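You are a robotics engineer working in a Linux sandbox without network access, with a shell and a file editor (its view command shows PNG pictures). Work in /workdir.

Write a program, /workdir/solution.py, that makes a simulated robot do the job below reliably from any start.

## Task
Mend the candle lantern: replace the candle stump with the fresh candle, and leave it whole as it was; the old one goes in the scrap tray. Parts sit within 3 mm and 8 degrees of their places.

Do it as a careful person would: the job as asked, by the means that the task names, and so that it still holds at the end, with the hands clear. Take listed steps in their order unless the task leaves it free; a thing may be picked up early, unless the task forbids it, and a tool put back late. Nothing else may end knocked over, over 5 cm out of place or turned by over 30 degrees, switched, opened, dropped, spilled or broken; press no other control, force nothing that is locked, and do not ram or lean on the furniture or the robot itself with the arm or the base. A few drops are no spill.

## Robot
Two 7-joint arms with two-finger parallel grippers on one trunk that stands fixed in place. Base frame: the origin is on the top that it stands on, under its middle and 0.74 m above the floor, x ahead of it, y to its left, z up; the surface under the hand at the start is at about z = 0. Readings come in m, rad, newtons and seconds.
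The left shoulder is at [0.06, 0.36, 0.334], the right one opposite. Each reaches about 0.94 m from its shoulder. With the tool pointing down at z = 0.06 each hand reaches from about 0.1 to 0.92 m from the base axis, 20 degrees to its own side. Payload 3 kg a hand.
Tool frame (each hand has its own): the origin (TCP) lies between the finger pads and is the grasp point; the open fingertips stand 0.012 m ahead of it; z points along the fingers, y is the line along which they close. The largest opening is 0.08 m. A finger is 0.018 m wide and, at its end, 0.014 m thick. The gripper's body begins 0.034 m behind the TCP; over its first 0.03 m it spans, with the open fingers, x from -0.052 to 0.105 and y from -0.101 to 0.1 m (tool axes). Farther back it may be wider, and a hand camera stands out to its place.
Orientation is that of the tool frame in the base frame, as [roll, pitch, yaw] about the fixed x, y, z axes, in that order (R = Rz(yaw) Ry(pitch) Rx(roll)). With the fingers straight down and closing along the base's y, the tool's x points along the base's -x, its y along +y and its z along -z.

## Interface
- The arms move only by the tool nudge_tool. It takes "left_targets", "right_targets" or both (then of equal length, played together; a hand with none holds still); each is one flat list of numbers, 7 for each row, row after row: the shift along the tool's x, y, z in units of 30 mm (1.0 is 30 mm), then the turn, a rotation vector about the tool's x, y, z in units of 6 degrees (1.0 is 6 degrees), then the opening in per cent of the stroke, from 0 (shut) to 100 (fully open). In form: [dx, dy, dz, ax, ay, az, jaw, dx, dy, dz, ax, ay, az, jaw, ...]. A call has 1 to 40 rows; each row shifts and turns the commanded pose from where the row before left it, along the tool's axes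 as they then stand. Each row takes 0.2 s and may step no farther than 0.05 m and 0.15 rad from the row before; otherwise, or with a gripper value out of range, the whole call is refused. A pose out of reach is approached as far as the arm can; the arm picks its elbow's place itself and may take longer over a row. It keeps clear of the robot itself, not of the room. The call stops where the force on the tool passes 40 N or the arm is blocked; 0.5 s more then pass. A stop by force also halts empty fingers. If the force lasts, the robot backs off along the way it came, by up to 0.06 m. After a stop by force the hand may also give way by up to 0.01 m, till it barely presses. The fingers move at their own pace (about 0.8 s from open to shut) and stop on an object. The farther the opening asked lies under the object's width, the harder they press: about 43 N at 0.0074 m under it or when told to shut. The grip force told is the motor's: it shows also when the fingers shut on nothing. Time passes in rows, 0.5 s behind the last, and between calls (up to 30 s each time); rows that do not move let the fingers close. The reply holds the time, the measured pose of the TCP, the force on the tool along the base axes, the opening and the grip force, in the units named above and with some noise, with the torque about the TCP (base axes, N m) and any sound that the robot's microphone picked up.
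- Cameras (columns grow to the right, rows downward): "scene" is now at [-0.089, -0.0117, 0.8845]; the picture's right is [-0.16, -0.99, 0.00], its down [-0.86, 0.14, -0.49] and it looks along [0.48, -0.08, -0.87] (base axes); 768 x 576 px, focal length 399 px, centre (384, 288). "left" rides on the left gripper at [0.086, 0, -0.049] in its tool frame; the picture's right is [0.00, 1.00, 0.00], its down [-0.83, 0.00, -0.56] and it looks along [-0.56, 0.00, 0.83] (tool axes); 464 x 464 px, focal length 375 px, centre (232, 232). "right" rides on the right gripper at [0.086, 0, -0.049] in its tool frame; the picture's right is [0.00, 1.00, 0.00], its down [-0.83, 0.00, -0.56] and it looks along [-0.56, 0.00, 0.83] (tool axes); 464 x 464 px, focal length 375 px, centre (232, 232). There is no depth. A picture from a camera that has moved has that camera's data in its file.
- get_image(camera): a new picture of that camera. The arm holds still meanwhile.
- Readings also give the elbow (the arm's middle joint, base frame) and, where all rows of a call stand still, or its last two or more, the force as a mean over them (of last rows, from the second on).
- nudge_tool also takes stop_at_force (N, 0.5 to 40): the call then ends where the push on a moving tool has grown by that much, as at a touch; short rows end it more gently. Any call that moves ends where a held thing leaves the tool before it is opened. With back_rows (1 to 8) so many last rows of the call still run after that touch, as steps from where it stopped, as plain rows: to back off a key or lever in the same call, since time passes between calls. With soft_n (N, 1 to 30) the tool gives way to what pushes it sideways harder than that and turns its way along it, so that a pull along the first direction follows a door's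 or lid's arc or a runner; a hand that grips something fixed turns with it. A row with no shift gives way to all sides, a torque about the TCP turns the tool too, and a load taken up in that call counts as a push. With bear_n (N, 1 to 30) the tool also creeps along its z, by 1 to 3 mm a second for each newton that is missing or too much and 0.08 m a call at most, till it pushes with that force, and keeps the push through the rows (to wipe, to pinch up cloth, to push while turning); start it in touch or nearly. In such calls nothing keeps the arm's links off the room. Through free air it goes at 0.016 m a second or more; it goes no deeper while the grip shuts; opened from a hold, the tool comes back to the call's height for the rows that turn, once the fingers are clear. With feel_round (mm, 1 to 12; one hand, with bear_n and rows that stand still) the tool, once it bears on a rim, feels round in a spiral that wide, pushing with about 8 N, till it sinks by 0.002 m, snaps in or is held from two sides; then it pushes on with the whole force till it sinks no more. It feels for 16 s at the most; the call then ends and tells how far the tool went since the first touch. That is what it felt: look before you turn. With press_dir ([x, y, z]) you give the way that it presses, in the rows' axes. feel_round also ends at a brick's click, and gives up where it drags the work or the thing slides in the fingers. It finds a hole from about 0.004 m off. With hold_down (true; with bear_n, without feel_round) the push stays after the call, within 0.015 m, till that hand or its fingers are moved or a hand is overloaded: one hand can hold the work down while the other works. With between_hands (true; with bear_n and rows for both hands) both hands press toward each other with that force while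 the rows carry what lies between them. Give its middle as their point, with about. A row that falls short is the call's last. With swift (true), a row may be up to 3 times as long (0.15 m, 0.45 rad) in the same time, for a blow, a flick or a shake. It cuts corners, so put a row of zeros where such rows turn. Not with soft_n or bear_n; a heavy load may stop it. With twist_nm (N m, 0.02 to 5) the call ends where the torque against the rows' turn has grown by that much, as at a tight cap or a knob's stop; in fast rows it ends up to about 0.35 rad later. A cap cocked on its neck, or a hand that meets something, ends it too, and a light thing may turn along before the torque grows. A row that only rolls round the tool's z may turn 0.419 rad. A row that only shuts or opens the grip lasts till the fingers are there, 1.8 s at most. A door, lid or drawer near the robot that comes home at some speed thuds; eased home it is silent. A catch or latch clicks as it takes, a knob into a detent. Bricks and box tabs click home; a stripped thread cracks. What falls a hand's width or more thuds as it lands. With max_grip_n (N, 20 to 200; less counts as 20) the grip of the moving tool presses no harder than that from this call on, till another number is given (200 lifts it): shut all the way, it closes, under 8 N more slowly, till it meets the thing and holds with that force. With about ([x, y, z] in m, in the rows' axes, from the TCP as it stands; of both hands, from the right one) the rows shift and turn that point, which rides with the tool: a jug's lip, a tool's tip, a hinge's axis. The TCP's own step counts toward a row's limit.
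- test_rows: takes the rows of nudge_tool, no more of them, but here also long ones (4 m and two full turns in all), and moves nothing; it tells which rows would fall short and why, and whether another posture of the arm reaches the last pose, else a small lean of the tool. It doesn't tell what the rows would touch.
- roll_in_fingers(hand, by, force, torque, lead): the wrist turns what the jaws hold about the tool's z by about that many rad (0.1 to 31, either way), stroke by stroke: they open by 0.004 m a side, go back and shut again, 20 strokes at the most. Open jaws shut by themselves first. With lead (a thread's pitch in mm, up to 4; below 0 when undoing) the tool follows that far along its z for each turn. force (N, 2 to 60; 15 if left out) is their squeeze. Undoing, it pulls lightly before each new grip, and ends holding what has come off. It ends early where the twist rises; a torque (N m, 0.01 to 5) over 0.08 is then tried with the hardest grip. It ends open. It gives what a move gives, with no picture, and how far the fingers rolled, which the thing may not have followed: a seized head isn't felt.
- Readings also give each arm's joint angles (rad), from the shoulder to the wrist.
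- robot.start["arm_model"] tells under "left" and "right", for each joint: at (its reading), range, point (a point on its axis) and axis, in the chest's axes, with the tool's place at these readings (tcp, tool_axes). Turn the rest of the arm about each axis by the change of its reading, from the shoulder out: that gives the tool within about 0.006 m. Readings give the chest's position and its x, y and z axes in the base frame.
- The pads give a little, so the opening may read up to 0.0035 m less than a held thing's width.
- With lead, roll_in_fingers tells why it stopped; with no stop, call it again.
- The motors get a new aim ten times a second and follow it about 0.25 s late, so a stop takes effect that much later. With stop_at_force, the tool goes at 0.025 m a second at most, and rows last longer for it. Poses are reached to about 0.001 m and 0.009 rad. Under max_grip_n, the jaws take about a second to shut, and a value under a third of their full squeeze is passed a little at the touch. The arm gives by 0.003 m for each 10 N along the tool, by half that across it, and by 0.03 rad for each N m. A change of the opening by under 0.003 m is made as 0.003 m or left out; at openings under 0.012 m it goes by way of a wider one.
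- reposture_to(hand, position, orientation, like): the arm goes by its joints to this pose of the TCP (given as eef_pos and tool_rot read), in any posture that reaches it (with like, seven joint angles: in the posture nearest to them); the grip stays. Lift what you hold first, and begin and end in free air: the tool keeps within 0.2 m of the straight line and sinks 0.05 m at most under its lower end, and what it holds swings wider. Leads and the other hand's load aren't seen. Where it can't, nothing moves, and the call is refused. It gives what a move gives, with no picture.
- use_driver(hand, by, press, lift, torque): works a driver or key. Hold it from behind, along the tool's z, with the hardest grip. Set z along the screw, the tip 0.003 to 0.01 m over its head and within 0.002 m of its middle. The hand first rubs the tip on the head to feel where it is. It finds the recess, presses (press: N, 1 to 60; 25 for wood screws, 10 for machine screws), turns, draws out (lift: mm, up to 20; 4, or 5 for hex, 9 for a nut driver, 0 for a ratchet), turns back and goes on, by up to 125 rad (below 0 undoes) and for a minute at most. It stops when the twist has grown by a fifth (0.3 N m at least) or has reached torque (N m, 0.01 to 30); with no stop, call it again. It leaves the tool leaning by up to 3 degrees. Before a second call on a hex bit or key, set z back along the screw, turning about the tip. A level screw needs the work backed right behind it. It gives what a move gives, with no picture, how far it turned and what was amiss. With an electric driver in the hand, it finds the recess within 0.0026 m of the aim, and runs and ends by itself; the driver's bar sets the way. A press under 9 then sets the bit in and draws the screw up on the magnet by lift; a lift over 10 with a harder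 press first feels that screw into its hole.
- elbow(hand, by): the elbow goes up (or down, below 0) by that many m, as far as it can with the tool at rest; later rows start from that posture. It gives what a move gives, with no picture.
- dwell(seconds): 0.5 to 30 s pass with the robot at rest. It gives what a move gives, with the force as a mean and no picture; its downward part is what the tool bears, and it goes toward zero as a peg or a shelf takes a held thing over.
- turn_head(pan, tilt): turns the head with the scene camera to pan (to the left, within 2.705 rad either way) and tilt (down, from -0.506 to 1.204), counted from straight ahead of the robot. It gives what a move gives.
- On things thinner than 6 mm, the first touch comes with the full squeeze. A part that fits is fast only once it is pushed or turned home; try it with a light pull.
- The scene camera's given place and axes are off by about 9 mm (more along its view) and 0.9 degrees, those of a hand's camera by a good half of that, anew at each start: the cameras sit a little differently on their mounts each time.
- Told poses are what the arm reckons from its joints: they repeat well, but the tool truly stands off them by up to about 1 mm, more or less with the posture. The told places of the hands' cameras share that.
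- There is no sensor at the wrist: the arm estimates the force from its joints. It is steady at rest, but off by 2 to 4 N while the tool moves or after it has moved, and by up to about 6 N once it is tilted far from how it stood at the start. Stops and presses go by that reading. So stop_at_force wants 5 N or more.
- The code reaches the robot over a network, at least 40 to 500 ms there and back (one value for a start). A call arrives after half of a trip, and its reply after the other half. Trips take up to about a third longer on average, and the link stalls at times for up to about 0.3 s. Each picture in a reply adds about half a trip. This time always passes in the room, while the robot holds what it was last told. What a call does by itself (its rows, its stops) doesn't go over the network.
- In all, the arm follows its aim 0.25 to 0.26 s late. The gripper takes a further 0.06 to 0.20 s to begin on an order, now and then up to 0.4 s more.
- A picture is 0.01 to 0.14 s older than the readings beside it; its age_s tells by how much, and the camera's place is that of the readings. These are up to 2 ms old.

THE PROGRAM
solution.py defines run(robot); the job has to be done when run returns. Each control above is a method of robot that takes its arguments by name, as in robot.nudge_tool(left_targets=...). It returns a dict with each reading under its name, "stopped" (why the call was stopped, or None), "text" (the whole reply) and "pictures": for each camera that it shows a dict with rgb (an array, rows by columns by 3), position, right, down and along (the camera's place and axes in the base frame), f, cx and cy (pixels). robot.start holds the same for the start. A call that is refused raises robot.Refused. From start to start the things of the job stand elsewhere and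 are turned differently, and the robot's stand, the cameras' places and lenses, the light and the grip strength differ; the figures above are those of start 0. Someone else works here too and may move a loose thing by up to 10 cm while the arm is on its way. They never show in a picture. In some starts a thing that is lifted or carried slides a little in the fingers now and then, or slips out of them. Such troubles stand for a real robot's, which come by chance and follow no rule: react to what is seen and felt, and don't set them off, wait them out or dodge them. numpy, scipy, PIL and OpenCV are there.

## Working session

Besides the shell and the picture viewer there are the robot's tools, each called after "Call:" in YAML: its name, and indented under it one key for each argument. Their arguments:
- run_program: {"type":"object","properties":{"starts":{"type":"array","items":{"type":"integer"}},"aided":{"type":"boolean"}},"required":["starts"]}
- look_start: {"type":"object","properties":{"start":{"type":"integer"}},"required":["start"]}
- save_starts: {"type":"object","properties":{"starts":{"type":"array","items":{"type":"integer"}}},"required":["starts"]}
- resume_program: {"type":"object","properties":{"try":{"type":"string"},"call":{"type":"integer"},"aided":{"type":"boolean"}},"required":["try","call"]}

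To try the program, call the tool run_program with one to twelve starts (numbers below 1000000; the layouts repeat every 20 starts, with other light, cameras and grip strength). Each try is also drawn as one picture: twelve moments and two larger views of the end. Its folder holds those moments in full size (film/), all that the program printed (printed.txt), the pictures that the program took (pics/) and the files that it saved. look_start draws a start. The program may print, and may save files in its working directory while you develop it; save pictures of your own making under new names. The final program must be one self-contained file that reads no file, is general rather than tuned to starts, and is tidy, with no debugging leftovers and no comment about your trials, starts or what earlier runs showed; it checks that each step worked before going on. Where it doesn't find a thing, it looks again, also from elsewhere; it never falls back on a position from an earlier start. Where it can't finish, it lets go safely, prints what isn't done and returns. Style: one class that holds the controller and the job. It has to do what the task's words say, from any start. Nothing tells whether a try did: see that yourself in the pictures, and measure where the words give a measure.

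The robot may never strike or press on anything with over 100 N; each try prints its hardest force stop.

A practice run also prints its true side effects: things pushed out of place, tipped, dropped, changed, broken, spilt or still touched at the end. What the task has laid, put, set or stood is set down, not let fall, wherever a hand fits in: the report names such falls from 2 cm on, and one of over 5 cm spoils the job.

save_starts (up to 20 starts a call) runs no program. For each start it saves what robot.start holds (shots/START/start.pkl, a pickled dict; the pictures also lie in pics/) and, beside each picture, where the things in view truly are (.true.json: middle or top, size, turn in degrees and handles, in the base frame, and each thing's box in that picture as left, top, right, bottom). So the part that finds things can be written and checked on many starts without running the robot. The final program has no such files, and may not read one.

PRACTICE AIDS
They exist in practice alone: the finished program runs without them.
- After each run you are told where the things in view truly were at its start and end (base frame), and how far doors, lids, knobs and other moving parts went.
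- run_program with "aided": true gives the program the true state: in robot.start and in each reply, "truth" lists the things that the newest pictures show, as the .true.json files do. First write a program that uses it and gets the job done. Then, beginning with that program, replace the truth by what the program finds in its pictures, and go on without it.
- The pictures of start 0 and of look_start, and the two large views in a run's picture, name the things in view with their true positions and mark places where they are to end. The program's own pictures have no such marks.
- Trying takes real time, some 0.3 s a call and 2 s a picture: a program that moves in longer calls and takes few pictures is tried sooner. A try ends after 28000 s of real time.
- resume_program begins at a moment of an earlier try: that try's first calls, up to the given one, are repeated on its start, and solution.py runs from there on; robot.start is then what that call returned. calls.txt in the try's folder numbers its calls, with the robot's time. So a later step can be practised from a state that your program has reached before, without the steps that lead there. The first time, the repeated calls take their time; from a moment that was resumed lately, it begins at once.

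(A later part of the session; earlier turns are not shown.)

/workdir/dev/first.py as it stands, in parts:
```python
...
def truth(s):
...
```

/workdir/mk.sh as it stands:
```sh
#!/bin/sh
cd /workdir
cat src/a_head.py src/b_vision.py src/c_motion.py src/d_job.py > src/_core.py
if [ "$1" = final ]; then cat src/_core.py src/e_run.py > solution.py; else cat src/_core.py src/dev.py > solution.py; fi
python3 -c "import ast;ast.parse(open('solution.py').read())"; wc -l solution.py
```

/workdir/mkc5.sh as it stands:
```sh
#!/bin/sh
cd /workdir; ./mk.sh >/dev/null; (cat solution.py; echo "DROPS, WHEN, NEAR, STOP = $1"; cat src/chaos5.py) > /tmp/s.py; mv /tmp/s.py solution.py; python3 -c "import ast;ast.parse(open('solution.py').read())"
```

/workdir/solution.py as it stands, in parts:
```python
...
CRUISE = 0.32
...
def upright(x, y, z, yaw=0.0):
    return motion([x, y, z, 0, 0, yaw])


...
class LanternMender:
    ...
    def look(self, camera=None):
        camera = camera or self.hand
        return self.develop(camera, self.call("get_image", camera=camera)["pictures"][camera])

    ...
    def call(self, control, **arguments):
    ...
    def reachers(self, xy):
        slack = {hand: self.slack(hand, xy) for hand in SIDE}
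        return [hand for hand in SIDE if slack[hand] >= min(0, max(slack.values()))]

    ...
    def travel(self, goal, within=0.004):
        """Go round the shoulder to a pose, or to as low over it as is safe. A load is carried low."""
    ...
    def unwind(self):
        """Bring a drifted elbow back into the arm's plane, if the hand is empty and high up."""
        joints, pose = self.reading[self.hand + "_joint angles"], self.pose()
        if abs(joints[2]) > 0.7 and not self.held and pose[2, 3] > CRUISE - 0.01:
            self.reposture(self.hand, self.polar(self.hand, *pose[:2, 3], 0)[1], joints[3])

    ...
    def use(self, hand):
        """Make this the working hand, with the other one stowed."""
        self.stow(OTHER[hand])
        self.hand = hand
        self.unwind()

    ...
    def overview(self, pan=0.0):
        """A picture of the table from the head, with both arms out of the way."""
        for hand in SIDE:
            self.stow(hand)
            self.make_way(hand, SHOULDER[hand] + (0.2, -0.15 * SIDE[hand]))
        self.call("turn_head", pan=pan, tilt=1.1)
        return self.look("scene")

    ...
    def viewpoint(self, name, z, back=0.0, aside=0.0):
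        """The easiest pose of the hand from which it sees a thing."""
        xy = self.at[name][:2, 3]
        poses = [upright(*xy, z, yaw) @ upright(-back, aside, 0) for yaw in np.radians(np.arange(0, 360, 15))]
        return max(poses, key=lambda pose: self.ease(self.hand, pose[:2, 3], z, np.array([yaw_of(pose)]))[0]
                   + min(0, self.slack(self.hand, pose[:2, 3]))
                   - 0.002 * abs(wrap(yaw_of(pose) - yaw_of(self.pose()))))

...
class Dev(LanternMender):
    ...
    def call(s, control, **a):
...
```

View /workdir/pics/m.png

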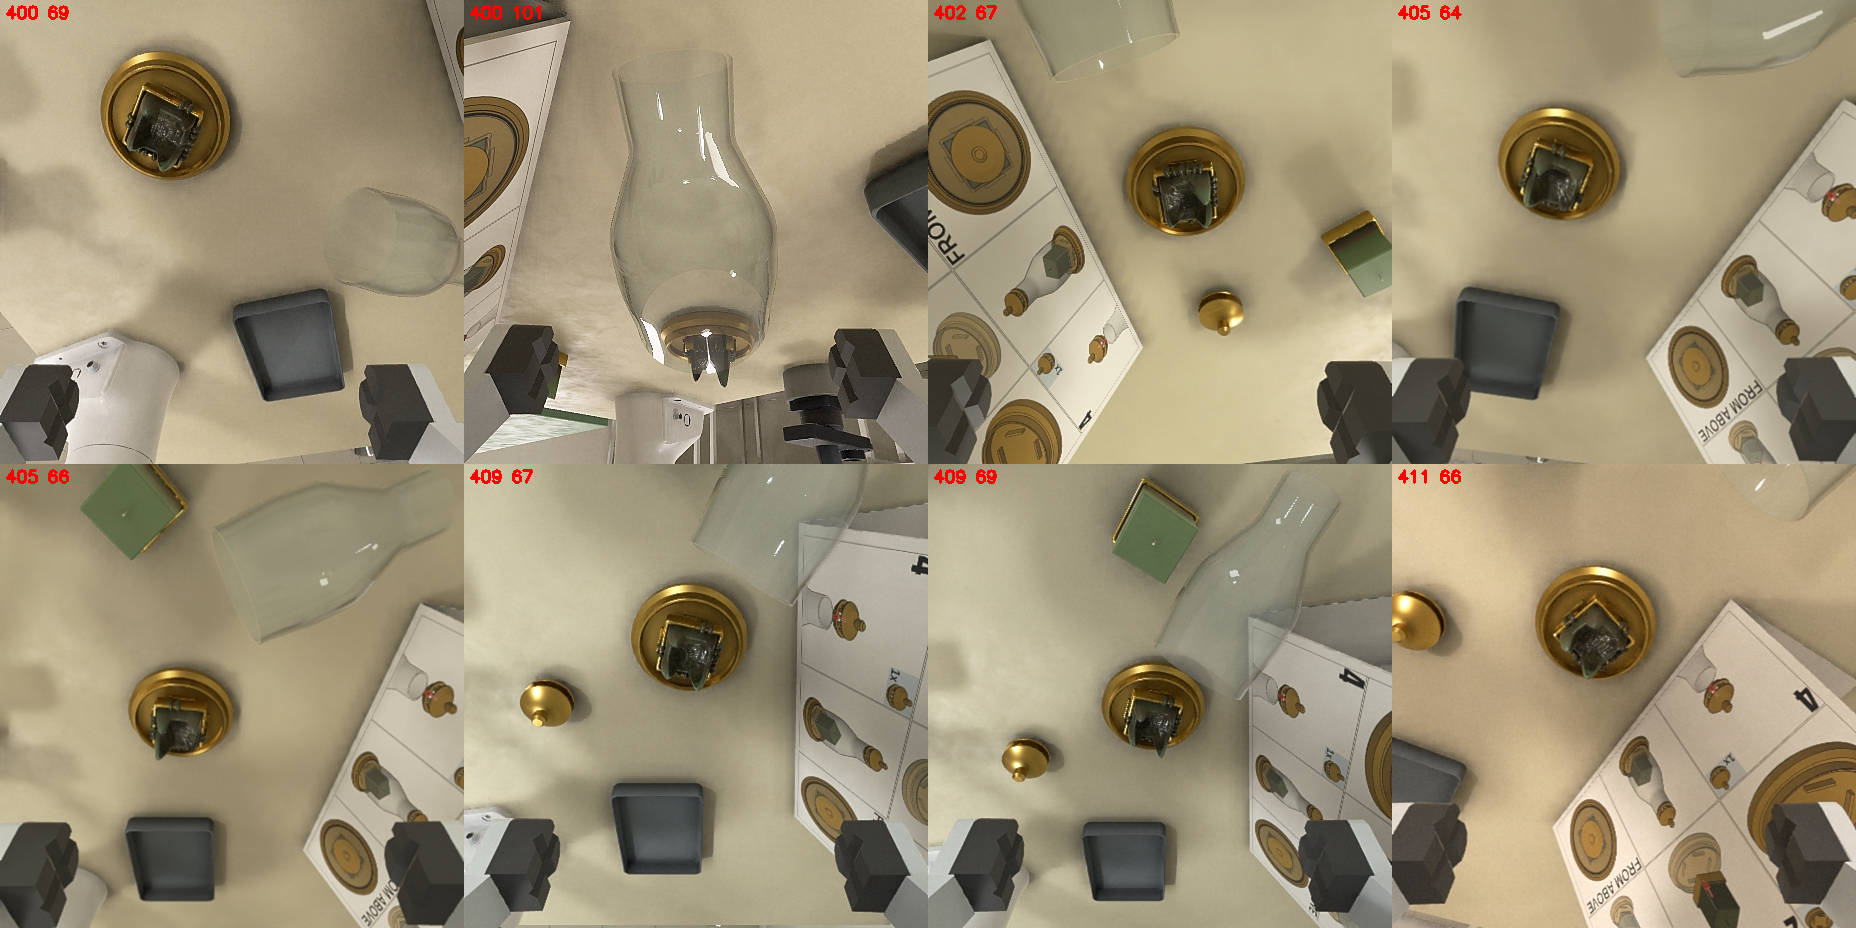

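```bash
cd /workdir && cat > src/x4.py <<'E'
class Collect(Dev):
    def find(s, name, hand=None):
        if name not in s.fallen: return super().find(name, hand)
        s.call('dwell', seconds=3.0)
        for st in ((CRUISE, 0.06, 0), (0.47, 0.15, 0)):
            s.travel(s.viewpoint(name, *st), within=0.1); s.unwind(); s.look()
        s.overview()
        t = s.truth.get('chimney')
        if t and t['centre'][2] > 0:
            s.at[name] = upright(*t['centre'][:2], 0)
            s.use(s.reachers(s.at[name][:2, 3])[0] if s.hand not in s.reachers(s.at[name][:2, 3]) else s.hand)
            s.travel(s.viewpoint(name, CRUISE, 0.06, 0.03), within=0.1); s.look()
        raise ValueError('enough')
Dev = Collect
E
./mkc5.sh "1, 'table', (0.015, 0.115), True"; cat src/x4.py >> solution.py; echo ok
```

```text
ok
```

Call:
run_program:
  starts: [501,503,504,506,507,508,510,512,513,515,516,517]
  aided: true

```text
start 501: the program ran to its end; ended at 174 s after 79 calls; force stops 0; side effects: none; picture: runs/054_start501/film.png
truly, at the start (base frame, m): lantern foot middle [0.349, -0.02, 0.013], turned -151.0 degrees; fresh candle middle [0.194, 0.221, 0.032], turned -85.0 degrees; glass chimney middle [0.349, -0.02, 0.104], turned -151.0 degrees; smoke cap middle [0.349, -0.02, 0.209], turned -151.0 degrees; candle stump middle [0.349, -0.02, 0.045], turned -151.0 degrees; scrap tray top [0.26, -0.31, 0.004], turned -90.0 degrees; leaflet middle [0.583, -0.129, 0.133], turned -84.0 degrees
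truly, at the end (base frame, m): lantern foot middle [0.349, -0.02, 0.013], turned -151.0 degrees; fresh candle middle [0.194, 0.221, 0.032], turned -85.0 degrees; glass chimney middle [0.35, -0.02, 0.104], turned -155.0 degrees; smoke cap middle [0.559, 0.21, 0.026], turned -151.0 degrees; candle stump middle [0.349, -0.02, 0.045], turned -151.0 degrees; scrap tray top [0.26, -0.31, 0.004], turned -90.0 degrees; leaflet middle [0.583, -0.129, 0.133], turned -84.0 degrees

start 503: the program ran to its end; ended at 192 s after 82 calls; force stops 0; side effects: none; picture: runs/054_start503/film.png
truly, at the start (base frame, m): lantern foot middle [0.211, 0.102, 0.013], turned -108.0 degrees; fresh candle middle [0.34, 0.306, 0.032], turned -11.0 degrees; glass chimney middle [0.211, 0.102, 0.104], turned -108.0 degrees; smoke cap middle [0.211, 0.102, 0.209], turned -108.0 degrees; candle stump middle [0.211, 0.102, 0.045], turned -108.0 degrees; scrap tray top [0.26, -0.26, 0.004], turned -90.0 degrees; leaflet middle [0.57, 0.098, 0.133], turned -93.0 degrees
truly, at the end (base frame, m): lantern foot middle [0.211, 0.102, 0.013], turned -108.0 degrees; fresh candle middle [0.34, 0.306, 0.032], turned -11.0 degrees; glass chimney middle [0.21, 0.103, 0.104], turned -101.0 degrees; smoke cap middle [0.396, 0.097, 0.026], turned -108.0 degrees; candle stump middle [0.211, 0.102, 0.045], turned -108.0 degrees

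start 504: the program ran to its end; ended at 172 s after 80 calls; force stops 0; side effects: none; picture: runs/054_start504/film.png
truly, at the start (base frame, m): lantern foot middle [0.37, -0.111, 0.013], turned -42.0 degrees; fresh candle middle [0.337, 0.09, 0.032], turned 134.0 degrees; glass chimney middle [0.37, -0.111, 0.104], turned -42.0 degrees; smoke cap middle [0.37, -0.111, 0.209], turned -42.0 degrees; candle stump middle [0.37, -0.111, 0.045], turned -42.0 degrees; scrap tray top [0.31, -0.41, 0.004], turned -90.0 degrees; leaflet middle [0.617, 0.0, 0.133], turned -100.0 degrees; scrap tray middle [0.31, -0.41, 0.013], turned -90.0 degrees
truly, at the end (base frame, m): lantern foot middle [0.37, -0.111, 0.013], turned -42.0 degrees; fresh candle middle [0.337, 0.09, 0.032], turned 134.0 degrees; glass chimney middle [0.453, 0.12, 0.048], turned 2.0 degrees; smoke cap middle [0.196, -0.061, 0.026], turned -43.0 degrees; candle stump middle [0.37, -0.112, 0.045], turned -42.0 degrees; scrap tray top [0.31, -0.41, 0.004], turned -90.0 degrees; leaflet middle [0.617, 0.0, 0.133], turned -100.0 degrees

start 506: the program ran to its end; ended at 207 s after 82 calls; force stops 0; side effects: none; picture: runs/054_start506/film.png
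truly, at the start (base frame, m): lantern foot middle [0.277, 0.003, 0.013], turned -50.0 degrees; fresh candle middle [0.253, 0.222, 0.032], turned 171.0 degrees; glass chimney middle [0.277, 0.003, 0.104], turned -50.0 degrees; smoke cap middle [0.277, 0.003, 0.209], turned -50.0 degrees; candle stump middle [0.277, 0.003, 0.045], turned -50.0 degrees; scrap tray top [0.26, -0.26, 0.004], turned -90.0 degrees; leaflet middle [0.544, 0.077, 0.133], turned -100.0 degrees
truly, at the end (base frame, m): lantern foot middle [0.277, 0.003, 0.013], turned -50.0 degrees; fresh candle middle [0.253, 0.222, 0.032], turned 171.0 degrees; glass chimney middle [0.376, 0.145, 0.048], turned -9.0 degrees; smoke cap middle [0.465, -0.245, 0.026], turned -50.0 degrees; candle stump middle [0.277, 0.003, 0.047], turned -50.0 degrees; scrap tray top [0.26, -0.26, 0.004], turned -90.0 degrees; leaflet middle [0.548, 0.076, 0.133], turned -101.0 degrees

start 507: the program ran to its end; ended at 190 s after 82 calls; force stops 0; side effects: none; picture: runs/054_start507/film.png
truly, at the start (base frame, m): lantern foot middle [0.322, -0.012, 0.013], turned -102.0 degrees; fresh candle middle [0.345, 0.255, 0.032], turned -117.0 degrees; glass chimney middle [0.322, -0.012, 0.104], turned -102.0 degrees; smoke cap middle [0.322, -0.012, 0.209], turned -102.0 degrees; candle stump middle [0.322, -0.012, 0.045], turned -102.0 degrees; scrap tray top [0.31, -0.31, 0.004], turned -90.0 degrees; leaflet middle [0.564, 0.026, 0.133], turned -89.0 degrees; scrap tray middle [0.31, -0.31, 0.013], turned -90.0 degrees
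truly, at the end (base frame, m): lantern foot middle [0.322, -0.012, 0.013], turned -102.0 degrees; fresh candle middle [0.342, 0.264, 0.032], turned -119.0 degrees; glass chimney middle [0.39, 0.165, 0.048], turned 90.0 degrees; smoke cap middle [0.195, -0.086, 0.026], turned -102.0 degrees; candle stump middle [0.322, -0.013, 0.045], turned -101.0 degrees; scrap tray top [0.31, -0.31, 0.004], turned -90.0 degrees; leaflet middle [0.564, 0.026, 0.133], turned -89.0 degrees

start 508: the program ran to its end; ended at 223 s after 85 calls; force stops 0; side effects: none; picture: runs/054_start508/film.png
truly, at the start (base frame, m): lantern foot middle [0.362, 0.271, 0.013], turned -97.0 degrees; fresh candle middle [0.248, 0.109, 0.032], turned 177.0 degrees; glass chimney middle [0.362, 0.271, 0.104], turned -97.0 degrees; smoke cap middle [0.362, 0.271, 0.209], turned -97.0 degrees; candle stump middle [0.362, 0.271, 0.045], turned -97.0 degrees; scrap tray top [0.31, -0.21, 0.004], turned -90.0 degrees; leaflet middle [0.596, 0.158, 0.133], turned -96.0 degrees
truly, at the end (base frame, m): lantern foot middle [0.362, 0.271, 0.013], turned -97.0 degrees; fresh candle middle [0.248, 0.109, 0.032], turned 177.0 degrees; glass chimney middle [0.375, 0.222, 0.115], turned -98.0 degrees; smoke cap middle [0.198, -0.031, 0.026], turned -96.0 degrees; candle stump middle [0.362, 0.269, 0.046], turned -97.0 degrees; scrap tray top [0.31, -0.21, 0.004], turned -90.0 degrees; leaflet middle [0.596, 0.158, 0.133], turned -96.0 degrees

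start 510: the program ran to its end; ended at 211 s after 91 calls; force stops 0; side effects: none; picture: runs/054_start510/film.png
truly, at the start (base frame, m): lantern foot middle [0.176, -0.106, 0.013], turned -114.0 degrees; fresh candle middle [0.316, 0.174, 0.032], turned -78.0 degrees; glass chimney middle [0.176, -0.106, 0.104], turned -114.0 degrees; smoke cap middle [0.176, -0.106, 0.209], turned -114.0 degrees; candle stump middle [0.176, -0.106, 0.045], turned -114.0 degrees; leaflet middle [0.524, -0.14, 0.133], turned -109.0 degrees
truly, at the end (base frame, m): lantern foot middle [0.176, -0.106, 0.013], turned -114.0 degrees; glass chimney middle [0.203, -0.076, 0.115], turned -113.0 degrees; candle stump middle [0.177, -0.106, 0.045], turned -114.0 degrees; scrap tray top [0.26, -0.41, 0.004], turned -90.0 degrees; leaflet middle [0.524, -0.14, 0.133], turned -109.0 degrees

start 512: the program ran to its end; ended at 165 s after 81 calls; force stops 0; side effects: none; picture: runs/054_start512/film.png
truly, at the start (base frame, m): lantern foot middle [0.353, -0.066, 0.013], turned -98.0 degrees; fresh candle middle [0.38, 0.349, 0.032], turned 177.0 degrees; glass chimney middle [0.353, -0.066, 0.104], turned -98.0 degrees; smoke cap middle [0.353, -0.066, 0.209], turned -98.0 degrees; candle stump middle [0.353, -0.066, 0.045], turned -98.0 degrees; scrap tray top [0.31, -0.31, 0.004], turned -90.0 degrees; leaflet middle [0.643, -0.021, 0.133], turned -95.0 degrees; scrap tray middle [0.31, -0.31, 0.013], turned -90.0 degrees
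truly, at the end (base frame, m): lantern foot middle [0.353, -0.066, 0.013], turned -98.0 degrees; fresh candle middle [0.38, 0.349, 0.032], turned 177.0 degrees; glass chimney middle [0.437, 0.193, 0.048], turned 43.0 degrees; smoke cap middle [0.214, 0.052, 0.026], turned -98.0 degrees; candle stump middle [0.353, -0.066, 0.045], turned -98.0 degrees; scrap tray top [0.31, -0.31, 0.004], turned -90.0 degrees

start 513: the program ran to its end; ended at 260 s after 104 calls; force stops 0; side effects: none; picture: runs/054_start513/film.png
truly, at the start (base frame, m): lantern foot middle [0.308, -0.04, 0.013], turned -93.0 degrees; fresh candle middle [0.186, 0.185, 0.032], turned -143.0 degrees; glass chimney middle [0.308, -0.04, 0.104], turned -93.0 degrees; smoke cap middle [0.308, -0.04, 0.209], turned -93.0 degrees; candle stump middle [0.308, -0.04, 0.045], turned -93.0 degrees; scrap tray top [0.31, -0.36, 0.004], turned -90.0 degrees; leaflet middle [0.525, 0.082, 0.133], turned -92.0 degrees
truly, at the end (base frame, m): lantern foot middle [0.308, -0.04, 0.013], turned -93.0 degrees; fresh candle middle [0.186, 0.185, 0.032], turned -143.0 degrees; glass chimney middle [0.325, 0.244, 0.048], turned 114.0 degrees; smoke cap middle [0.497, -0.256, 0.026], turned -94.0 degrees; candle stump middle [0.308, -0.04, 0.045], turned -94.0 degrees; scrap tray top [0.31, -0.36, 0.004], turned -90.0 degrees; leaflet middle [0.525, 0.082, 0.133], turned -92.0 degrees

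start 515: the program ran to its end; ended at 215 s after 81 calls; force stops 0; side effects: none; picture: runs/054_start515/film.png
truly, at the start (base frame, m): lantern foot middle [0.31, -0.167, 0.013], turned -25.0 degrees; fresh candle middle [0.109, 0.17, 0.032], turned 75.0 degrees; glass chimney middle [0.31, -0.167, 0.104], turned -25.0 degrees; smoke cap middle [0.31, -0.167, 0.209], turned -25.0 degrees; candle stump middle [0.31, -0.167, 0.045], turned -25.0 degrees; leaflet middle [0.565, -0.234, 0.133], turned -83.0 degrees; scrap tray middle [0.26, -0.41, 0.013], turned -90.0 degrees
truly, at the end (base frame, m): lantern foot middle [0.31, -0.167, 0.013], turned -25.0 degrees; fresh candle middle [0.109, 0.17, 0.032], turned 75.0 degrees; glass chimney middle [0.657, 0.311, 0.048], turned 144.0 degrees; smoke cap middle [0.527, 0.097, 0.026], turned -25.0 degrees; candle stump middle [0.31, -0.167, 0.045], turned -25.0 degrees; scrap tray top [0.26, -0.41, 0.004], turned -90.0 degrees

start 516: the program ran to its end; ended at 188 s after 84 calls; force stops 0; side effects: none; picture: runs/054_start516/film.png
truly, at the start (base frame, m): lantern foot middle [0.253, 0.132, 0.013], turned -114.0 degrees; fresh candle middle [0.332, 0.28, 0.032], turned 78.0 degrees; glass chimney middle [0.253, 0.132, 0.104], turned -114.0 degrees; smoke cap middle [0.253, 0.132, 0.209], turned -114.0 degrees; candle stump middle [0.253, 0.132, 0.045], turned -114.0 degrees; scrap tray top [0.31, -0.26, 0.004], turned -90.0 degrees; leaflet middle [0.613, 0.162, 0.133], turned -81.0 degrees
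truly, at the end (base frame, m): lantern foot middle [0.253, 0.132, 0.013], turned -114.0 degrees; fresh candle middle [0.332, 0.28, 0.032], turned 78.0 degrees; glass chimney middle [0.463, -0.029, 0.048], turned -131.0 degrees; smoke cap middle [0.202, -0.044, 0.026], turned -114.0 degrees; candle stump middle [0.253, 0.132, 0.045], turned -114.0 degrees; scrap tray top [0.31, -0.26, 0.004], turned -90.0 degrees; leaflet middle [0.618, 0.163, 0.133], turned -79.0 degrees; scrap tray middle [0.31, -0.26, 0.013], turned -90.0 degrees

start 517: the program ran to its end; ended at 202 s after 80 calls; force stops 0; side effects: none; picture: runs/054_start517/film.png
truly, at the start (base frame, m): lantern foot middle [0.326, 0.063, 0.013], turned -32.0 degrees; fresh candle middle [0.45, 0.389, 0.032], turned -110.0 degrees; glass chimney middle [0.326, 0.063, 0.104], turned -32.0 degrees; smoke cap middle [0.326, 0.063, 0.209], turned -32.0 degrees; candle stump middle [0.326, 0.063, 0.045], turned -32.0 degrees; scrap tray top [0.31, -0.26, 0.004], turned -90.0 degrees; leaflet middle [0.575, -0.07, 0.133], turned -103.0 degrees
truly, at the end (base frame, m): lantern foot middle [0.326, 0.063, 0.013], turned -32.0 degrees; fresh candle middle [0.45, 0.389, 0.032], turned -110.0 degrees; glass chimney middle [0.393, 0.213, 0.088], turned -29.0 degrees; smoke cap middle [0.191, -0.07, 0.026], turned -32.0 degrees; candle stump middle [0.326, 0.063, 0.045], turned -32.0 degrees; scrap tray top [0.31, -0.26, 0.004], turned -90.0 degrees
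```

```bash
cd /workdir; ls; wc -l src/*.py final_v6.py; cat mk.sh; ls runs 2>/dev/null | tail -5
```

```text
dev
final_v1.py
final_v2.py
final_v3.py
final_v4.py
final_v5.py
final_v6.py
mk.sh
mkc.sh
mkc2.sh
mkc4.sh
mkc5.sh
mkx.sh
pics
runs
shots
solution.py
src
src_bak1
src_bak2
src_bak3
src_bak4
src_bak5
src_bak6
src_bak7
src_bak8
start0
  1176 src/_core.py
   112 src/a_head.py
   335 src/b_vision.py
   224 src/c_motion.py
    25 src/chaos.py
    35 src/chaos2.py
    28 src/chaos3.py
    27 src/chaos4.py
    25 src/chaos5.py
   505 src/d_job.py
   100 src/dev.py
     2 src/e_run.py
    29 src/x1.py
    23 src/x2.py
    15 src/x3.py
    14 src/x4.py
  1175 final_v6.py
  3850 total
#!/bin/sh
cd /workdir
cat src/a_head.py src/b_vision.py src/c_motion.py src/d_job.py > src/_core.py
if [ "$1" = final ]; then cat src/_core.py src/e_run.py > solution.py; else cat src/_core.py src/dev.py > solution.py; fi
python3 -c "import ast;ast.parse(open('solution.py').read())"; wc -l solution.py
054_start512
054_start513
054_start515
054_start516
054_start517
```

```bash
cd /workdir; cp final_v6.py solution.py; sed -n 1,420p final_v6.py
```

```text
"""Mend the candle lantern: cap and chimney off, stump to the scrap tray, fresh candle in, all back on.

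Things are found by fitting the outlines of their shapes to the pictures. Poses are 4 x 4 matrices in
the base frame. A thing's origin is the middle of its underside. A hand's pose has its origin at the
TCP, with z up and x the way its camera looks.
"""
import cv2
import numpy as np
from scipy.ndimage import maximum_filter1d, uniform_filter1d
from scipy.optimize import least_squares, linprog
from scipy.spatial import KDTree
from scipy.spatial.transform import Rotation

# Each shape is a list of convex pieces: material, corner radius, and rings of (half width, height)
# or (half length, half width, offset in y, height), all in mm. A piece of no material only takes up room.
ROUND = 1000
PAN = ("brass", 2.7, [(28.9, 0), (29.4, 16.3)])
SHAPES = {
    "foot": [("brass foot", ROUND, [(62.1, 0), (62.1, 11), (57, 16)]),
             ("brass foot", ROUND, [(53.4, 16), (53.4, 24.6)])],
    "chimney": [("glass", ROUND, [(48.5, 0), (48.5, 10), (51.5, 35), (52.2, 55), (50.2, 82), (26.5, 140)]),
                ("glass neck", ROUND, [(26.5, 140), (27.2, 175)])],
    "cap": [("brass", ROUND, [(22, 0), (22, 21)]), ("brass", ROUND, [(29, 8), (29, 11.5)]),
            ("brass", ROUND, [(29, 21), (29, 23), (18, 31), (5, 35)]),
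            ("brass", ROUND, [(5, 35), (8, 39), (8, 48), (5, 51.6)])],
    "candle": [PAN, ("wax", 1, [(26.2, 16.3)]), ("wax", 0.5, [(24.8, 17), (24.8, 62.4)])],
    "stump": [("", 3, [(22, 17), (22, 58)]), PAN, ("soot", 1, [(26.2, 16.3)]),
              ("soot", 3, [(24.8, 17), (24, 33), (21, 48)])],
    "tray": [("steel", 9, [(99.5, 64.5, 0, 0), (100, 65, 0, 25)])],
    "leaflet": [("paper", 1, [(210, 96, 0, 0), (210, 2, 57, 265)])],
    "finger": [("", 1, [(11, 17, 0, -13), (11, 17, 0, 25)])],
    "mast": [("", ROUND, [(35, 0), (20, 60), (20, 500)]), ("", 1, [(15, 30, -40, 0), (15, 30, -40, 60)])],
    "arm base": [("", ROUND, [(80, 0), (80, 500)])],
}
# Rows: yellowness, greenness and brightness, from the logarithms of red, green and blue.
TONES = np.array([[0.5, 0.5, -1], [-1, 1, 0], [1 / 3, 1 / 3, 1 / 3]], np.float32)
CEILING = 0.45  # a fourth tone is the yellowness, cut off this far above its median
# Weights on these tones that make a material stand out from the table by about 1.
CONTRAST = {"brass": (2.5, 0, 0, 0), "brass foot": (0, 0, 0, 3.5), "wax": (0, 5, 0, 0), "soot": (-1, 1.5, -0.8, 0),
            "steel": (-2, 0, -0.4, 0), "paper": (-10, 0, 0, 0), "glass": (-2, 2, -10, 0),
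            "glass neck": (-10, 10, -3, 0)}

GRIP_HEIGHT = {"cap": 0.0485, "chimney": 0.157, "stump": 0.032, "candle": 0.038}
GRIP_WIDTH = {"cap": 0.015, "chimney": 0.053, "stump": 0.048, "candle": 0.050}
SEAT_HEIGHT = {"cap": 0.183, "chimney": 0.016, "stump": 0.016, "candle": 0.016}
SEAT_DEPTH = {"cap": 0.008, "chimney": 0.0086, "candle": 0.005}
CLEARANCE = {"cap": 0.024, "chimney": 0.034, "stump": 0.036, "candle": 0.036}  # over all that it could slide down
# A seat is felt for along a spiral, scaled along and across the finger pads.
SPIRAL = np.array([(np.cos(2.4 * k), np.sin(2.4 * k)) * np.sqrt([0.18 * k]) for k in range(26)])
SPIRAL_SCALE = {"cap": (0.002, 0.002), "chimney": (0.002, 0.002), "candle": (0.0012, 0.0008)}
SQUARE = ("stump", "candle")
# Tilts in degrees at which a fallen part comes to lie, and the height and width of the waist it is then taken by.
LYING = {"cap": (130, 48), "candle": (95,)}
WAIST = {"cap": (0.016, 0.056), "candle": (0.036, 0.05)}
LEAN = np.array([-28, 70])  # degrees by which the hand can lean at the table, camera down and camera up
# The leaning arm as balls: how far ahead of the TCP, what share of the way to the shoulder, height and radius.
LEANING_ARM = ((0, 0, 0.03, 0.11), (0.07, 0, 0.04, 0.11), (0.19, 0, 0.11, 0.08), (0.2, 0.17, 0.11, 0.095),
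               (0.2, 0.33, 0.22, 0.085))
TRAY_FLOOR = 0.004
# Heights against the distance from the foot's axis, and against the distance outside the tray's edge.
# The step inside the tray's wall stands for the doubt whether a part that close to it is propped on it.
FOOT_PROFILE = ((0.049, 0.05, 0.0534, 0.0535, 0.057, 0.062, 0.0621), (0.019, 0.0246, 0.0246, 0.016, 0.016, 0.011, 0))
TRAY_PROFILE = ((-0.0121, -0.012, -0.005, -0.004, 0, 0.0001), (TRAY_FLOOR, 0.017, 0.017, 0.025, 0.025, 0))

REACH = (0.30, 0.78)  # from the shoulder's axis, with the fingers down
TWIST = (-2.7, 1.2)  # of the last joint
CRUISE = 0.32
HIGHEST = 0.49  # for moves across the table
# The hand as boxes that go on upward: x from, x to, half width, underside.
HAND_BOXES = ((-0.011, 0.011, 0.056, -0.013), (-0.04, 0.04, 0.101, 0.034), (-0.105, 0.052, 0.05, 0.034))
SHOULDER = {"left": np.array([0.06, 0.36]), "right": np.array([0.06, -0.36])}
SIDE = {"left": 1, "right": -1}
OTHER = {"left": "right", "right": "left"}
DOWN = np.diag([-1.0, 1.0, -1.0, 1.0])  # between a hand's pose and its tool frame


def motion(vectors):
    """Poses from rows of a shift and a rotation vector."""
    vectors = np.asarray(vectors, float)
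    poses = np.zeros(vectors.shape[:-1] + (4, 4))
    poses[..., :3, :3] = Rotation.from_rotvec(vectors[..., 3:]).as_matrix()
    poses[..., :3, 3] = vectors[..., :3]
    poses[..., 3, 3] = 1
    return poses


def between(first, second):
    """Shift and rotation vector from one pose to another, in the axes of the first."""
    step = np.linalg.inv(first) @ second
    return np.r_[step[:3, 3], Rotation.from_matrix(step[:3, :3]).as_rotvec()]


def upright(x, y, z, yaw=0.0):
    return motion([x, y, z, 0, 0, yaw])


def yaw_of(pose):
    return np.arctan2(pose[1, 0], pose[0, 0])


def apply(pose, points):
    return points @ pose[:3, :3].T + pose[:3, 3]


def wrap(angle, period=2 * np.pi):
    return (angle + period / 2) % period - period / 2


def grid(*axes):
    return np.stack(np.meshgrid(*axes, indexing="ij"), -1).reshape(-1, len(axes))


class LanternMender:
    def __init__(self, robot):
        self.robot = robot
        self.reading = robot.start
        self.pieces, self.clouds, self.tilt, self.grip_height, self.grip_width = {}, {}, {}, {}, {}
        for name in SHAPES:
            self.model(name)
        self.pieces["lantern"] = self.pieces["foot"] + [(material, rings + (0, 0, SEAT_HEIGHT["cap"]))
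                                                        for material, rings in self.pieces["cap"]]
        self.mount = {camera: np.eye(4) for camera in ("scene", "left", "right")}
        self.calibrated = set()
        self.disagreements = 0  # calibrations that have failed
        self.hand = "left"
        self.lean = {hand: np.eye(4) for hand in SIDE}  # of the real hand against its pose
        self.aim = {hand: self.pose(hand) for hand in SIDE}
        self.jaw = 100.0
        self.at = {}  # poses of the things
        self.on = {"cap": "foot", "chimney": "foot", "stump": "foot", "candle": "table"}
        self.held = None
        self.grasp = np.eye(4)  # pose of the held thing in the hand
        self.sunk = 0.0  # how far it has slid down since it was gripped
        self.sure_grip = False  # whether it was taken squarely, from the table
        self.handled = set()
        self.fallen = set()  # parts that may not be upright
        self.blocked = {hand: [] for hand in SIDE}  # poses that it has failed to reach
        self.skipped = []  # steps that were given up without holding up the rest
        self.spin = None  # the foot's yaw when it was first seen
        self.bare = None

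    # ---------------------------------------------------------------- shapes

    @staticmethod
    def rings(corner, sizes):
        """Points round each ring of a piece: rectangles with rounded corners, or circles."""
        angles = np.arange(96) * np.pi / 48
        square = np.c_[np.cos(angles), np.sin(angles)]
        square /= np.abs(square).max(1, keepdims=True)
        rings = []
        for size in sizes:
            *half, offset, z = size if len(size) == 4 else (size[0], size[0], 0, size[1])
            radius = min(corner, *half)
            core = np.clip(square * half, radius - np.array(half), np.array(half) - radius)
            out = square * half - core
            ring = core + radius * out / np.linalg.norm(out, axis=1, keepdims=True)
            rings.append(np.c_[ring + [0, offset], np.full(len(ring), z)])
        return np.array(rings) / 1000

    def model(self, name, tilt=0):
        """Take a thing to stand upright, or to lie tilted with its top toward -x and its waist over its origin."""
        pieces = [(material, self.rings(corner, rings)) for material, corner, rings in SHAPES[name]]
        height, width = WAIST[name] if tilt else (GRIP_HEIGHT.get(name), GRIP_WIDTH.get(name))
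        if tilt:
            turn = motion([0, 0, 0, 0, -np.radians(tilt), 0]) @ upright(0, 0, -height)
            rise = -min(apply(turn, rings)[..., 2].min() for _, rings in pieces)
            pieces = [(material, apply(turn, rings) + (0, 0, rise)) for material, rings in pieces]
            height = rise + 0.003
        self.pieces[name], self.tilt[name], self.grip_height[name], self.grip_width[name] = pieces, tilt, height, width
        self.clouds[name] = self.cloud(name)

    def cloud(self, name):
        """Points all over a thing, about 15 mm apart."""
        points = np.vstack([np.linspace(low, high, int(np.abs(high - low).max() / 0.015) + 2).reshape(-1, 3)
                            for _, rings in self.pieces[name] for low, high in zip(rings, rings[1:])])
        points = points[np.argsort(-points[:, 2])]
        return points[np.unique(np.round(points[:, :2] / 0.012), axis=0, return_index=True)[1]]

    def stack(self, name):
        """A thing, what it sits on, and all else that sits there."""
        base = self.on[name] if self.on.get(name) in ("foot", "tray") else name
        return [base] + [part for part, under in self.on.items() if under == base]

    def believe(self, name, pose):
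        """Take a new pose for a thing; what sits on it goes along."""
        for part, under in self.on.items():
            if under == name and part in self.at:
                self.at[part] = pose @ np.linalg.inv(self.at[name]) @ self.at[part]
        self.at[name] = pose

    def rest(self, name, x, y, yaw):
        """What a loose part comes to lie on at a place, and its pose there: level, or leaning on a rim."""
        foot, tray = self.at["foot"], self.at["tray"]
        if self.tilt[name]:
            return "table", upright(x, y, 0, yaw)
        if np.linalg.norm(foot[:2, 3] - (x, y)) < (0.025 if name == "cap" else 0.005):
            return "foot", upright(x, y, SEAT_HEIGHT[name], yaw)
        edge = min((rings[0] for _, rings in self.pieces[name]), key=lambda ring: ring[0, 2])
        edge = apply(upright(0, 0, 0, yaw), edge)[:, :2]
        base = np.vstack([scale * edge for scale in np.linspace(0.9 if name == "chimney" else 0.1, 0.94, 10)])
        from_foot = np.linalg.norm(base + (x, y) - foot[:2, 3], axis=1)
        from_tray = (np.abs((base + (x, y) - tray[:2, 3]) @ tray[:2, :2]) - (0.1, 0.065)).max(1)
        ground = np.maximum(np.interp(from_foot, *FOOT_PROFILE), np.interp(from_tray, *TRAY_PROFILE))
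        if ground.max() <= TRAY_FLOOR:
            return "tray" if from_tray.max() < 0 else "table", upright(x, y, ground.max(), yaw)
        z, along_x, along_y = linprog([1, 0, 0], -np.c_[np.ones(len(base)), base], -ground,
                                      bounds=[(0, 1), (-0.55, 0.55), (-0.55, 0.55)]).x
        return "rim", motion([x, y, z, np.arctan(along_y), -np.arctan(along_x), 0]) @ upright(0, 0, 0, yaw)

    def settle(self, name):
        """Take a part that is out of the fingers to rest on what is under it; a lean that was seen is kept."""
        self.on[name], pose = self.rest(name, *self.at[name][:2, 3], yaw_of(self.at[name]))
        if self.on[name] != "rim" or self.at[name][2, 2] > 0.99 or (self.at[name] - pose)[2, 3] > 0.015:
            self.at[name] = pose

    # ---------------------------------------------------------------- pictures

    def look(self, camera=None):
        camera = camera or self.hand
        return self.develop(camera, self.call("get_image", camera=camera)["pictures"][camera])

    def develop(self, camera, picture):
        pose = np.eye(4)
        pose[:3] = np.stack([picture[key] for key in ("right", "down", "along", "position")], 1)
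        light = np.log(cv2.GaussianBlur(picture["rgb"].astype(np.float32), (0, 0), 0.7) + 8)
        fingers = [self.pose() @ self.lean[self.hand] @ upright(0, side * (self.gap() / 2 + 0.016), 0)
                   for side in (-1, 1) if camera != "scene"]
        tones = light @ TONES.T
        tones = np.dstack([tones, np.minimum(tones[..., 0], np.median(tones[..., 0]) + CEILING)])
        return {"camera": camera, "pose": pose, "f": picture["f"], "tones": tones,
                "centre": np.array([picture["cx"], picture["cy"]]) - 0.5, "fingers": fingers}

    def project(self, view, points, mount=None):
        eye = view["pose"] @ (self.mount[view["camera"]] if mount is None else mount)
        seen = (points - eye[:3, 3]) @ eye[:3, :3]
        return view["centre"] + view["f"] * seen[..., :2] / np.maximum(seen[..., 2:], 0.02)

    @staticmethod
    def sample(image, pixels):
        pixels = pixels.astype(np.float32)
        return cv2.remap(image, pixels[..., 0], pixels[..., 1], cv2.INTER_LINEAR, borderValue=(np.nan,) * 4)

    def unhidden(self, view, name):
        """The picture's tones, blanked where the fingers or other opaque things are, unless behind this thing."""
        eye = view["pose"][:3, 3]
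        ignored = ["chimney"] + self.stack(name) * (name != "chimney")
        ignored += ["foot", "tray"] * (name in SQUARE and name in self.handled)
        things = [(other, self.at[other]) for other in self.at if other in (name, self.held) or other not in ignored]
        things.sort(key=lambda thing: (thing[0] == self.held, -np.linalg.norm(thing[1][:3, 3] - eye)))
        hidden = np.zeros(view["tones"].shape[:2], np.uint8)
        for other, pose in things + [("finger", pose) for pose in view["fingers"]]:
            for _, rings in self.pieces[other] * (other != "chimney" or name != "chimney"):
                hull = cv2.convexHull(self.project(view, apply(pose, rings.reshape(-1, 3))).astype(np.int32))
                cv2.fillConvexPoly(hidden, hull, int(other != name))
                cv2.polylines(hidden, [hull], True, int(other != name), 25 if other == name else 5)
        tones = view["tones"].copy()
        tones[hidden > 0] = np.nan
        return tones

    def outline(self, view, name, pose, spacing):
        """Points of a thing's outlines in its own frame, their outward normals and their contrasts."""
        hulls = []
        for material, rings in self.pieces[name]:
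            vertices = rings.reshape(-1, 3)
            pixels = self.project(view, apply(pose, vertices))
            order = cv2.convexHull(pixels.astype(np.float32), returnPoints=False)[:, 0]
            order = np.r_[order, order[0]]
            sides = np.diff(pixels[order], axis=0)
            lengths = np.hypot(*sides.T) + 1e-9
            normals = sides[:, ::-1] * [1, -1] / lengths[:, None]
            hulls.append((material, vertices[order], np.r_[0, np.cumsum(lengths)], normals,
                          (pixels[order[1:]] * normals).sum(1)))
        found = []
        for index, (material, corners, run, normals, _) in enumerate(hulls):
            if not material:
                continue
            marks = np.linspace(0, run[-1], min(int(run[-1] / spacing) + 4, 500), endpoint=False)
            points = np.stack([np.interp(marks, run, axis) for axis in corners.T], 1)
            pixels = self.project(view, apply(pose, points))
            keep = np.ones(len(marks), bool)
            for other, (other_material, _, _, other_normals, limits) in enumerate(hulls):
                if other > index or (other < index and other_material[:5] == material[:5]):
                    keep &= (pixels @ other_normals.T - limits).max(1) > 0
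            found.append(np.c_[points, normals[np.searchsorted(run, marks, "right") - 1],
                               np.tile(CONTRAST[material], (len(marks), 1))][keep])
        return np.split(np.vstack(found), [3, 5], axis=1)

    def edges(self, view, tones, name, pose, reach):
        """Pair outline points with edges up to `reach` off; also give the share of the outline that lies on edges.
        The unit is a pixel, or more from close up. An edge counts for less if another lies just outside it."""
        points, normals, contrast = self.outline(view, name, pose, 3)
        placed = apply(pose, points)
        pixels = self.project(view, placed)
        unit = np.clip(0.18 / np.linalg.norm(placed - view["pose"][:3, 3], axis=1, keepdims=True), 1, 3)
        offsets = np.arange(-reach - 2, reach + 6.1, 0.5)
        across = self.sample(tones, pixels[:, None] + offsets[:, None] * (unit * normals)[:, None])
        cue = (across * contrast[:, None]).sum(2)
        slope, offsets = cue[:, :-4] - cue[:, 4:], offsets[2:-10]
        in_sight = np.isfinite(slope[:, np.abs(offsets).argmin()])
        slope = uniform_filter1d(np.nan_to_num(slope).clip(-2, 2), 3, axis=0).clip(0)
        strength = np.minimum(slope, 0.4 + 0.2 * slope)
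        merit = strength[:, :-8] - 0.6 * np.maximum(strength[:, 6:-2], strength[:, 8:])
        peak = (merit * np.exp(-0.5 * (offsets / (1.5 * reach)) ** 2)).argmax(1)
        near = slope[:, :-8] ** 2 * (np.abs(offsets - offsets[peak, None]) <= 1.5) + 1e-12
        offset = near @ offsets / near.sum(1)
        good = in_sight & (merit[np.arange(len(peak)), peak] > 0.15)
        found = pixels + offset[:, None] * unit * normals
        share = np.sum(good & (np.abs(offset) < 1.5)) / (in_sight.sum() + 10)
        return (view, points[good], (normals / unit)[good], found[good]), share

    def misfit(self, match, pose, mount=None):
        """How far the outline points lie from their edges, with large distances played down."""
        view, points, normals, found = match
        miss = ((self.project(view, apply(pose, points), mount) - found) * normals).sum(1)
        return miss / (1 + 2 * miss ** 2) ** 0.3

    def fit(self, view, tones, name, pose, freedom):
        """Draw a pose to the edges along the given motions; also give the share of the outline that fits."""
        x = np.zeros(len(freedom))
        for reach in (8, 5, 3, 3):
            match, _ = self.edges(view, tones, name, pose @ motion(x @ freedom), reach)
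            x = least_squares(lambda x: np.r_[self.misfit(match, pose @ motion(x @ freedom)), x], x, max_nfev=12).x
        pose = pose @ motion(x @ freedom)
        return pose, self.edges(view, tones, name, pose, 3)[1]

    def search(self, view, tones, name, anchors, shifts, freedom):
        """The best fit among the anchor poses, each shifted in all the given ways."""
        leads = []
        for anchor in anchors:
            points, normals, contrast = self.outline(view, name, anchor, 5)
            pick = slice(None, None, len(points) // 100 + 1)
            pixels = self.project(view, apply(anchor, points[pick]) + shifts[:, None])
            width = np.clip(np.median(np.linalg.norm(pixels[1] - pixels[0], axis=1)), 2, 8) * normals[pick]
            step = self.sample(tones, pixels - width) - self.sample(tones, pixels + width)
            step = (step * contrast[pick]).sum(2).clip(-0.3, 0.7)
            score = np.nansum(step, 1) / (np.isfinite(step).sum(1) + 0.3 * step.shape[1])
            if "leaflet" in self.at:  # nothing stands where the leaflet does
                places = apply(np.linalg.inv(self.at["leaflet"]), anchor[:3, 3] + shifts)
                score[(np.abs(places[:, :2]) < (0.21, 0.1)).all(1)] = -1
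            leads.append((score.max(), upright(*shifts[score.argmax()]) @ anchor))
        leads.sort(key=lambda lead: -lead[0])
        return max((self.fit(view, tones, name, pose, freedom) for _, pose in leads[:4]), key=lambda fit: fit[1])

    def standing(self, name):
        """The motions that are open to a thing that stays on a level."""
        is_round = name in ("foot", "chimney", "cap") and not self.tilt[name]
        return np.diag([0.01, 0.01, 0, 0, 0, 0.2])[[0, 1] if is_round else [0, 1, 5]]

    def scan(self, view, name, around, radius):
        """Search a square round a pose for a thing that stands at that height. The foot is sought with its cap on;
        from close above, where the two look alike, the cap is sought first, since it is seen whole."""
        turns = {"stump": np.arange(-45, 45, 11.25), "candle": np.arange(-45, 45, 11.25),
                 "tray": np.arange(-90, 90, 12), "leaflet": np.arange(-42, 43, 7)}.get(name, [0])
        turns = np.arange(0, 360, 15) if self.tilt[name] else turns
        shape, shares = "lantern" if name == self.on["cap"] == "foot" else name, []
        if shape == "lantern" and view["camera"] != "scene":
            cap, share = self.scan(view, "cap", around @ upright(0, 0, SEAT_HEIGHT["cap"]), radius)
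            shape, shares, around, radius = name, [share], cap @ upright(0, 0, -SEAT_HEIGHT["cap"]), 0
        tile = np.arange(-8, 9) * np.clip(np.linalg.norm((view["pose"] - around)[:3, 3]) * 0.008, 0.002, 0.005)
        count = int(np.ceil(radius / np.ptp(tile) - 0.5))
        tiles = np.arange(-count, count + 1) * np.ptp(tile)
        anchors = [upright(x, y, 0) @ around @ upright(0, 0, 0, yaw)
                   for x, y, yaw in grid(tiles, tiles, np.radians(turns))]
        tones, shifts = self.unhidden(view, name), grid(tile, tile, [0])
        pose, share = self.search(view, tones, shape, anchors, shifts, self.standing(name))
        return pose, np.mean([share, *shares])

    def scan_rests(self, view, name, around):
        """Search near a pose for a part that may have come down on a rim."""
        near, tile = np.arange(-4, 5) * 0.008, np.arange(-2, 3) * 0.002
        turns = np.radians(np.arange(-45, 45, 11.25)) if name in SQUARE else [0]
        anchors = [self.rest(name, *place)[1] for place in grid(near, near, turns) + [*around[:2, 3], yaw_of(around)]]
        return self.search(view, self.unhidden(view, name), name, anchors, grid(tile, tile, [0]), self.standing(name))

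    def support(self, view, name, pose):
        """How many points of a thing's outline lie right on edges."""
        return len(self.edges(view, self.unhidden(view, name), name, pose, 1)[0][1])

    def scan_tilts(self, view, name, pose, share, radius):
        """Better the fit of a fallen part by trying each way that it may lie on the table, and model it so."""
        around, radius = (pose, 0.02) if share > 0.6 else (self.at[name], radius)
        fits = [(1.06 * share * self.support(view, name, pose), self.tilt[name], pose, share)]
        for tilt in (0, *LYING[name]):
            self.model(name, tilt)
            elsewhere, rival = self.scan(view, name, upright(*around[:2, 3], 0), radius)
            if rival > 0.5:
                fits.append((rival * self.support(view, name, elsewhere), tilt, elsewhere, rival))
        _, tilt, pose, share = max(fits, key=lambda fit: fit[0])
        self.model(name, tilt)
        return pose, share

    def seat_yaw(self, view):
        """The turn that squares the foot with its ribs, or with the pan between them, and how clear that is."""
        filled = any(self.on[name] == "foot" for name in SQUARE)
        axis = np.arange(-110, 111) * 0.0004
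        points = grid(axis, axis, [0.03 if filled else 0.02]).reshape(len(axis), len(axis), 3)
        patch = self.sample(self.unhidden(view, "foot"), self.project(view, apply(self.at["foot"], points)))
        patch = np.where(np.hypot(points[..., 0], points[..., 1]) < 0.042, patch[..., 2], np.nan)
        score = np.full(90, 1e-9)
        for degrees in range(180):
            turned = cv2.warpAffine(patch, cv2.getRotationMatrix2D((110, 110), -degrees, 1), patch.shape,
                                    borderValue=np.nan)
            score[degrees % 90] += np.sum(np.nansum((turned[2:] - turned[:-2]).clip(-0.3, 0.3), 1) ** 2)
        off_peak = wrap(np.arange(90) - score.argmax(), 90)
        weight = (score - 0.5 * (score.max() + np.median(score))).clip(1e-12) * (np.abs(off_peak) < 6)
        turn = np.radians(wrap(score.argmax() + off_peak @ weight / weight.sum(), 90))
        return turn, score.max() / np.median(score)

    def spot(self, view, name, radius=0.13):
        """Measure a thing where it is believed to be, else search round there. Tells whether it was seen.
        A fit elsewhere must be better, and must not owe that to being mostly out of sight."""
        pose, share = self.fit(view, self.unhidden(view, name), name, self.at[name], self.standing(name))
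        if share < 0.6:
            elsewhere, rival = self.scan(view, name, self.at[name], radius)
            if name in self.handled and not self.tilt[name]:
                elsewhere, rival = self.scan_rests(view, name, elsewhere if rival > share else pose)
            if rival > share + 0.08 and self.support(view, name, elsewhere) > self.support(view, name, pose):
                pose, share = elsewhere, rival
        if name in self.fallen and name in LYING:
            pose, share = self.scan_tilts(view, name, pose, share, radius)
```

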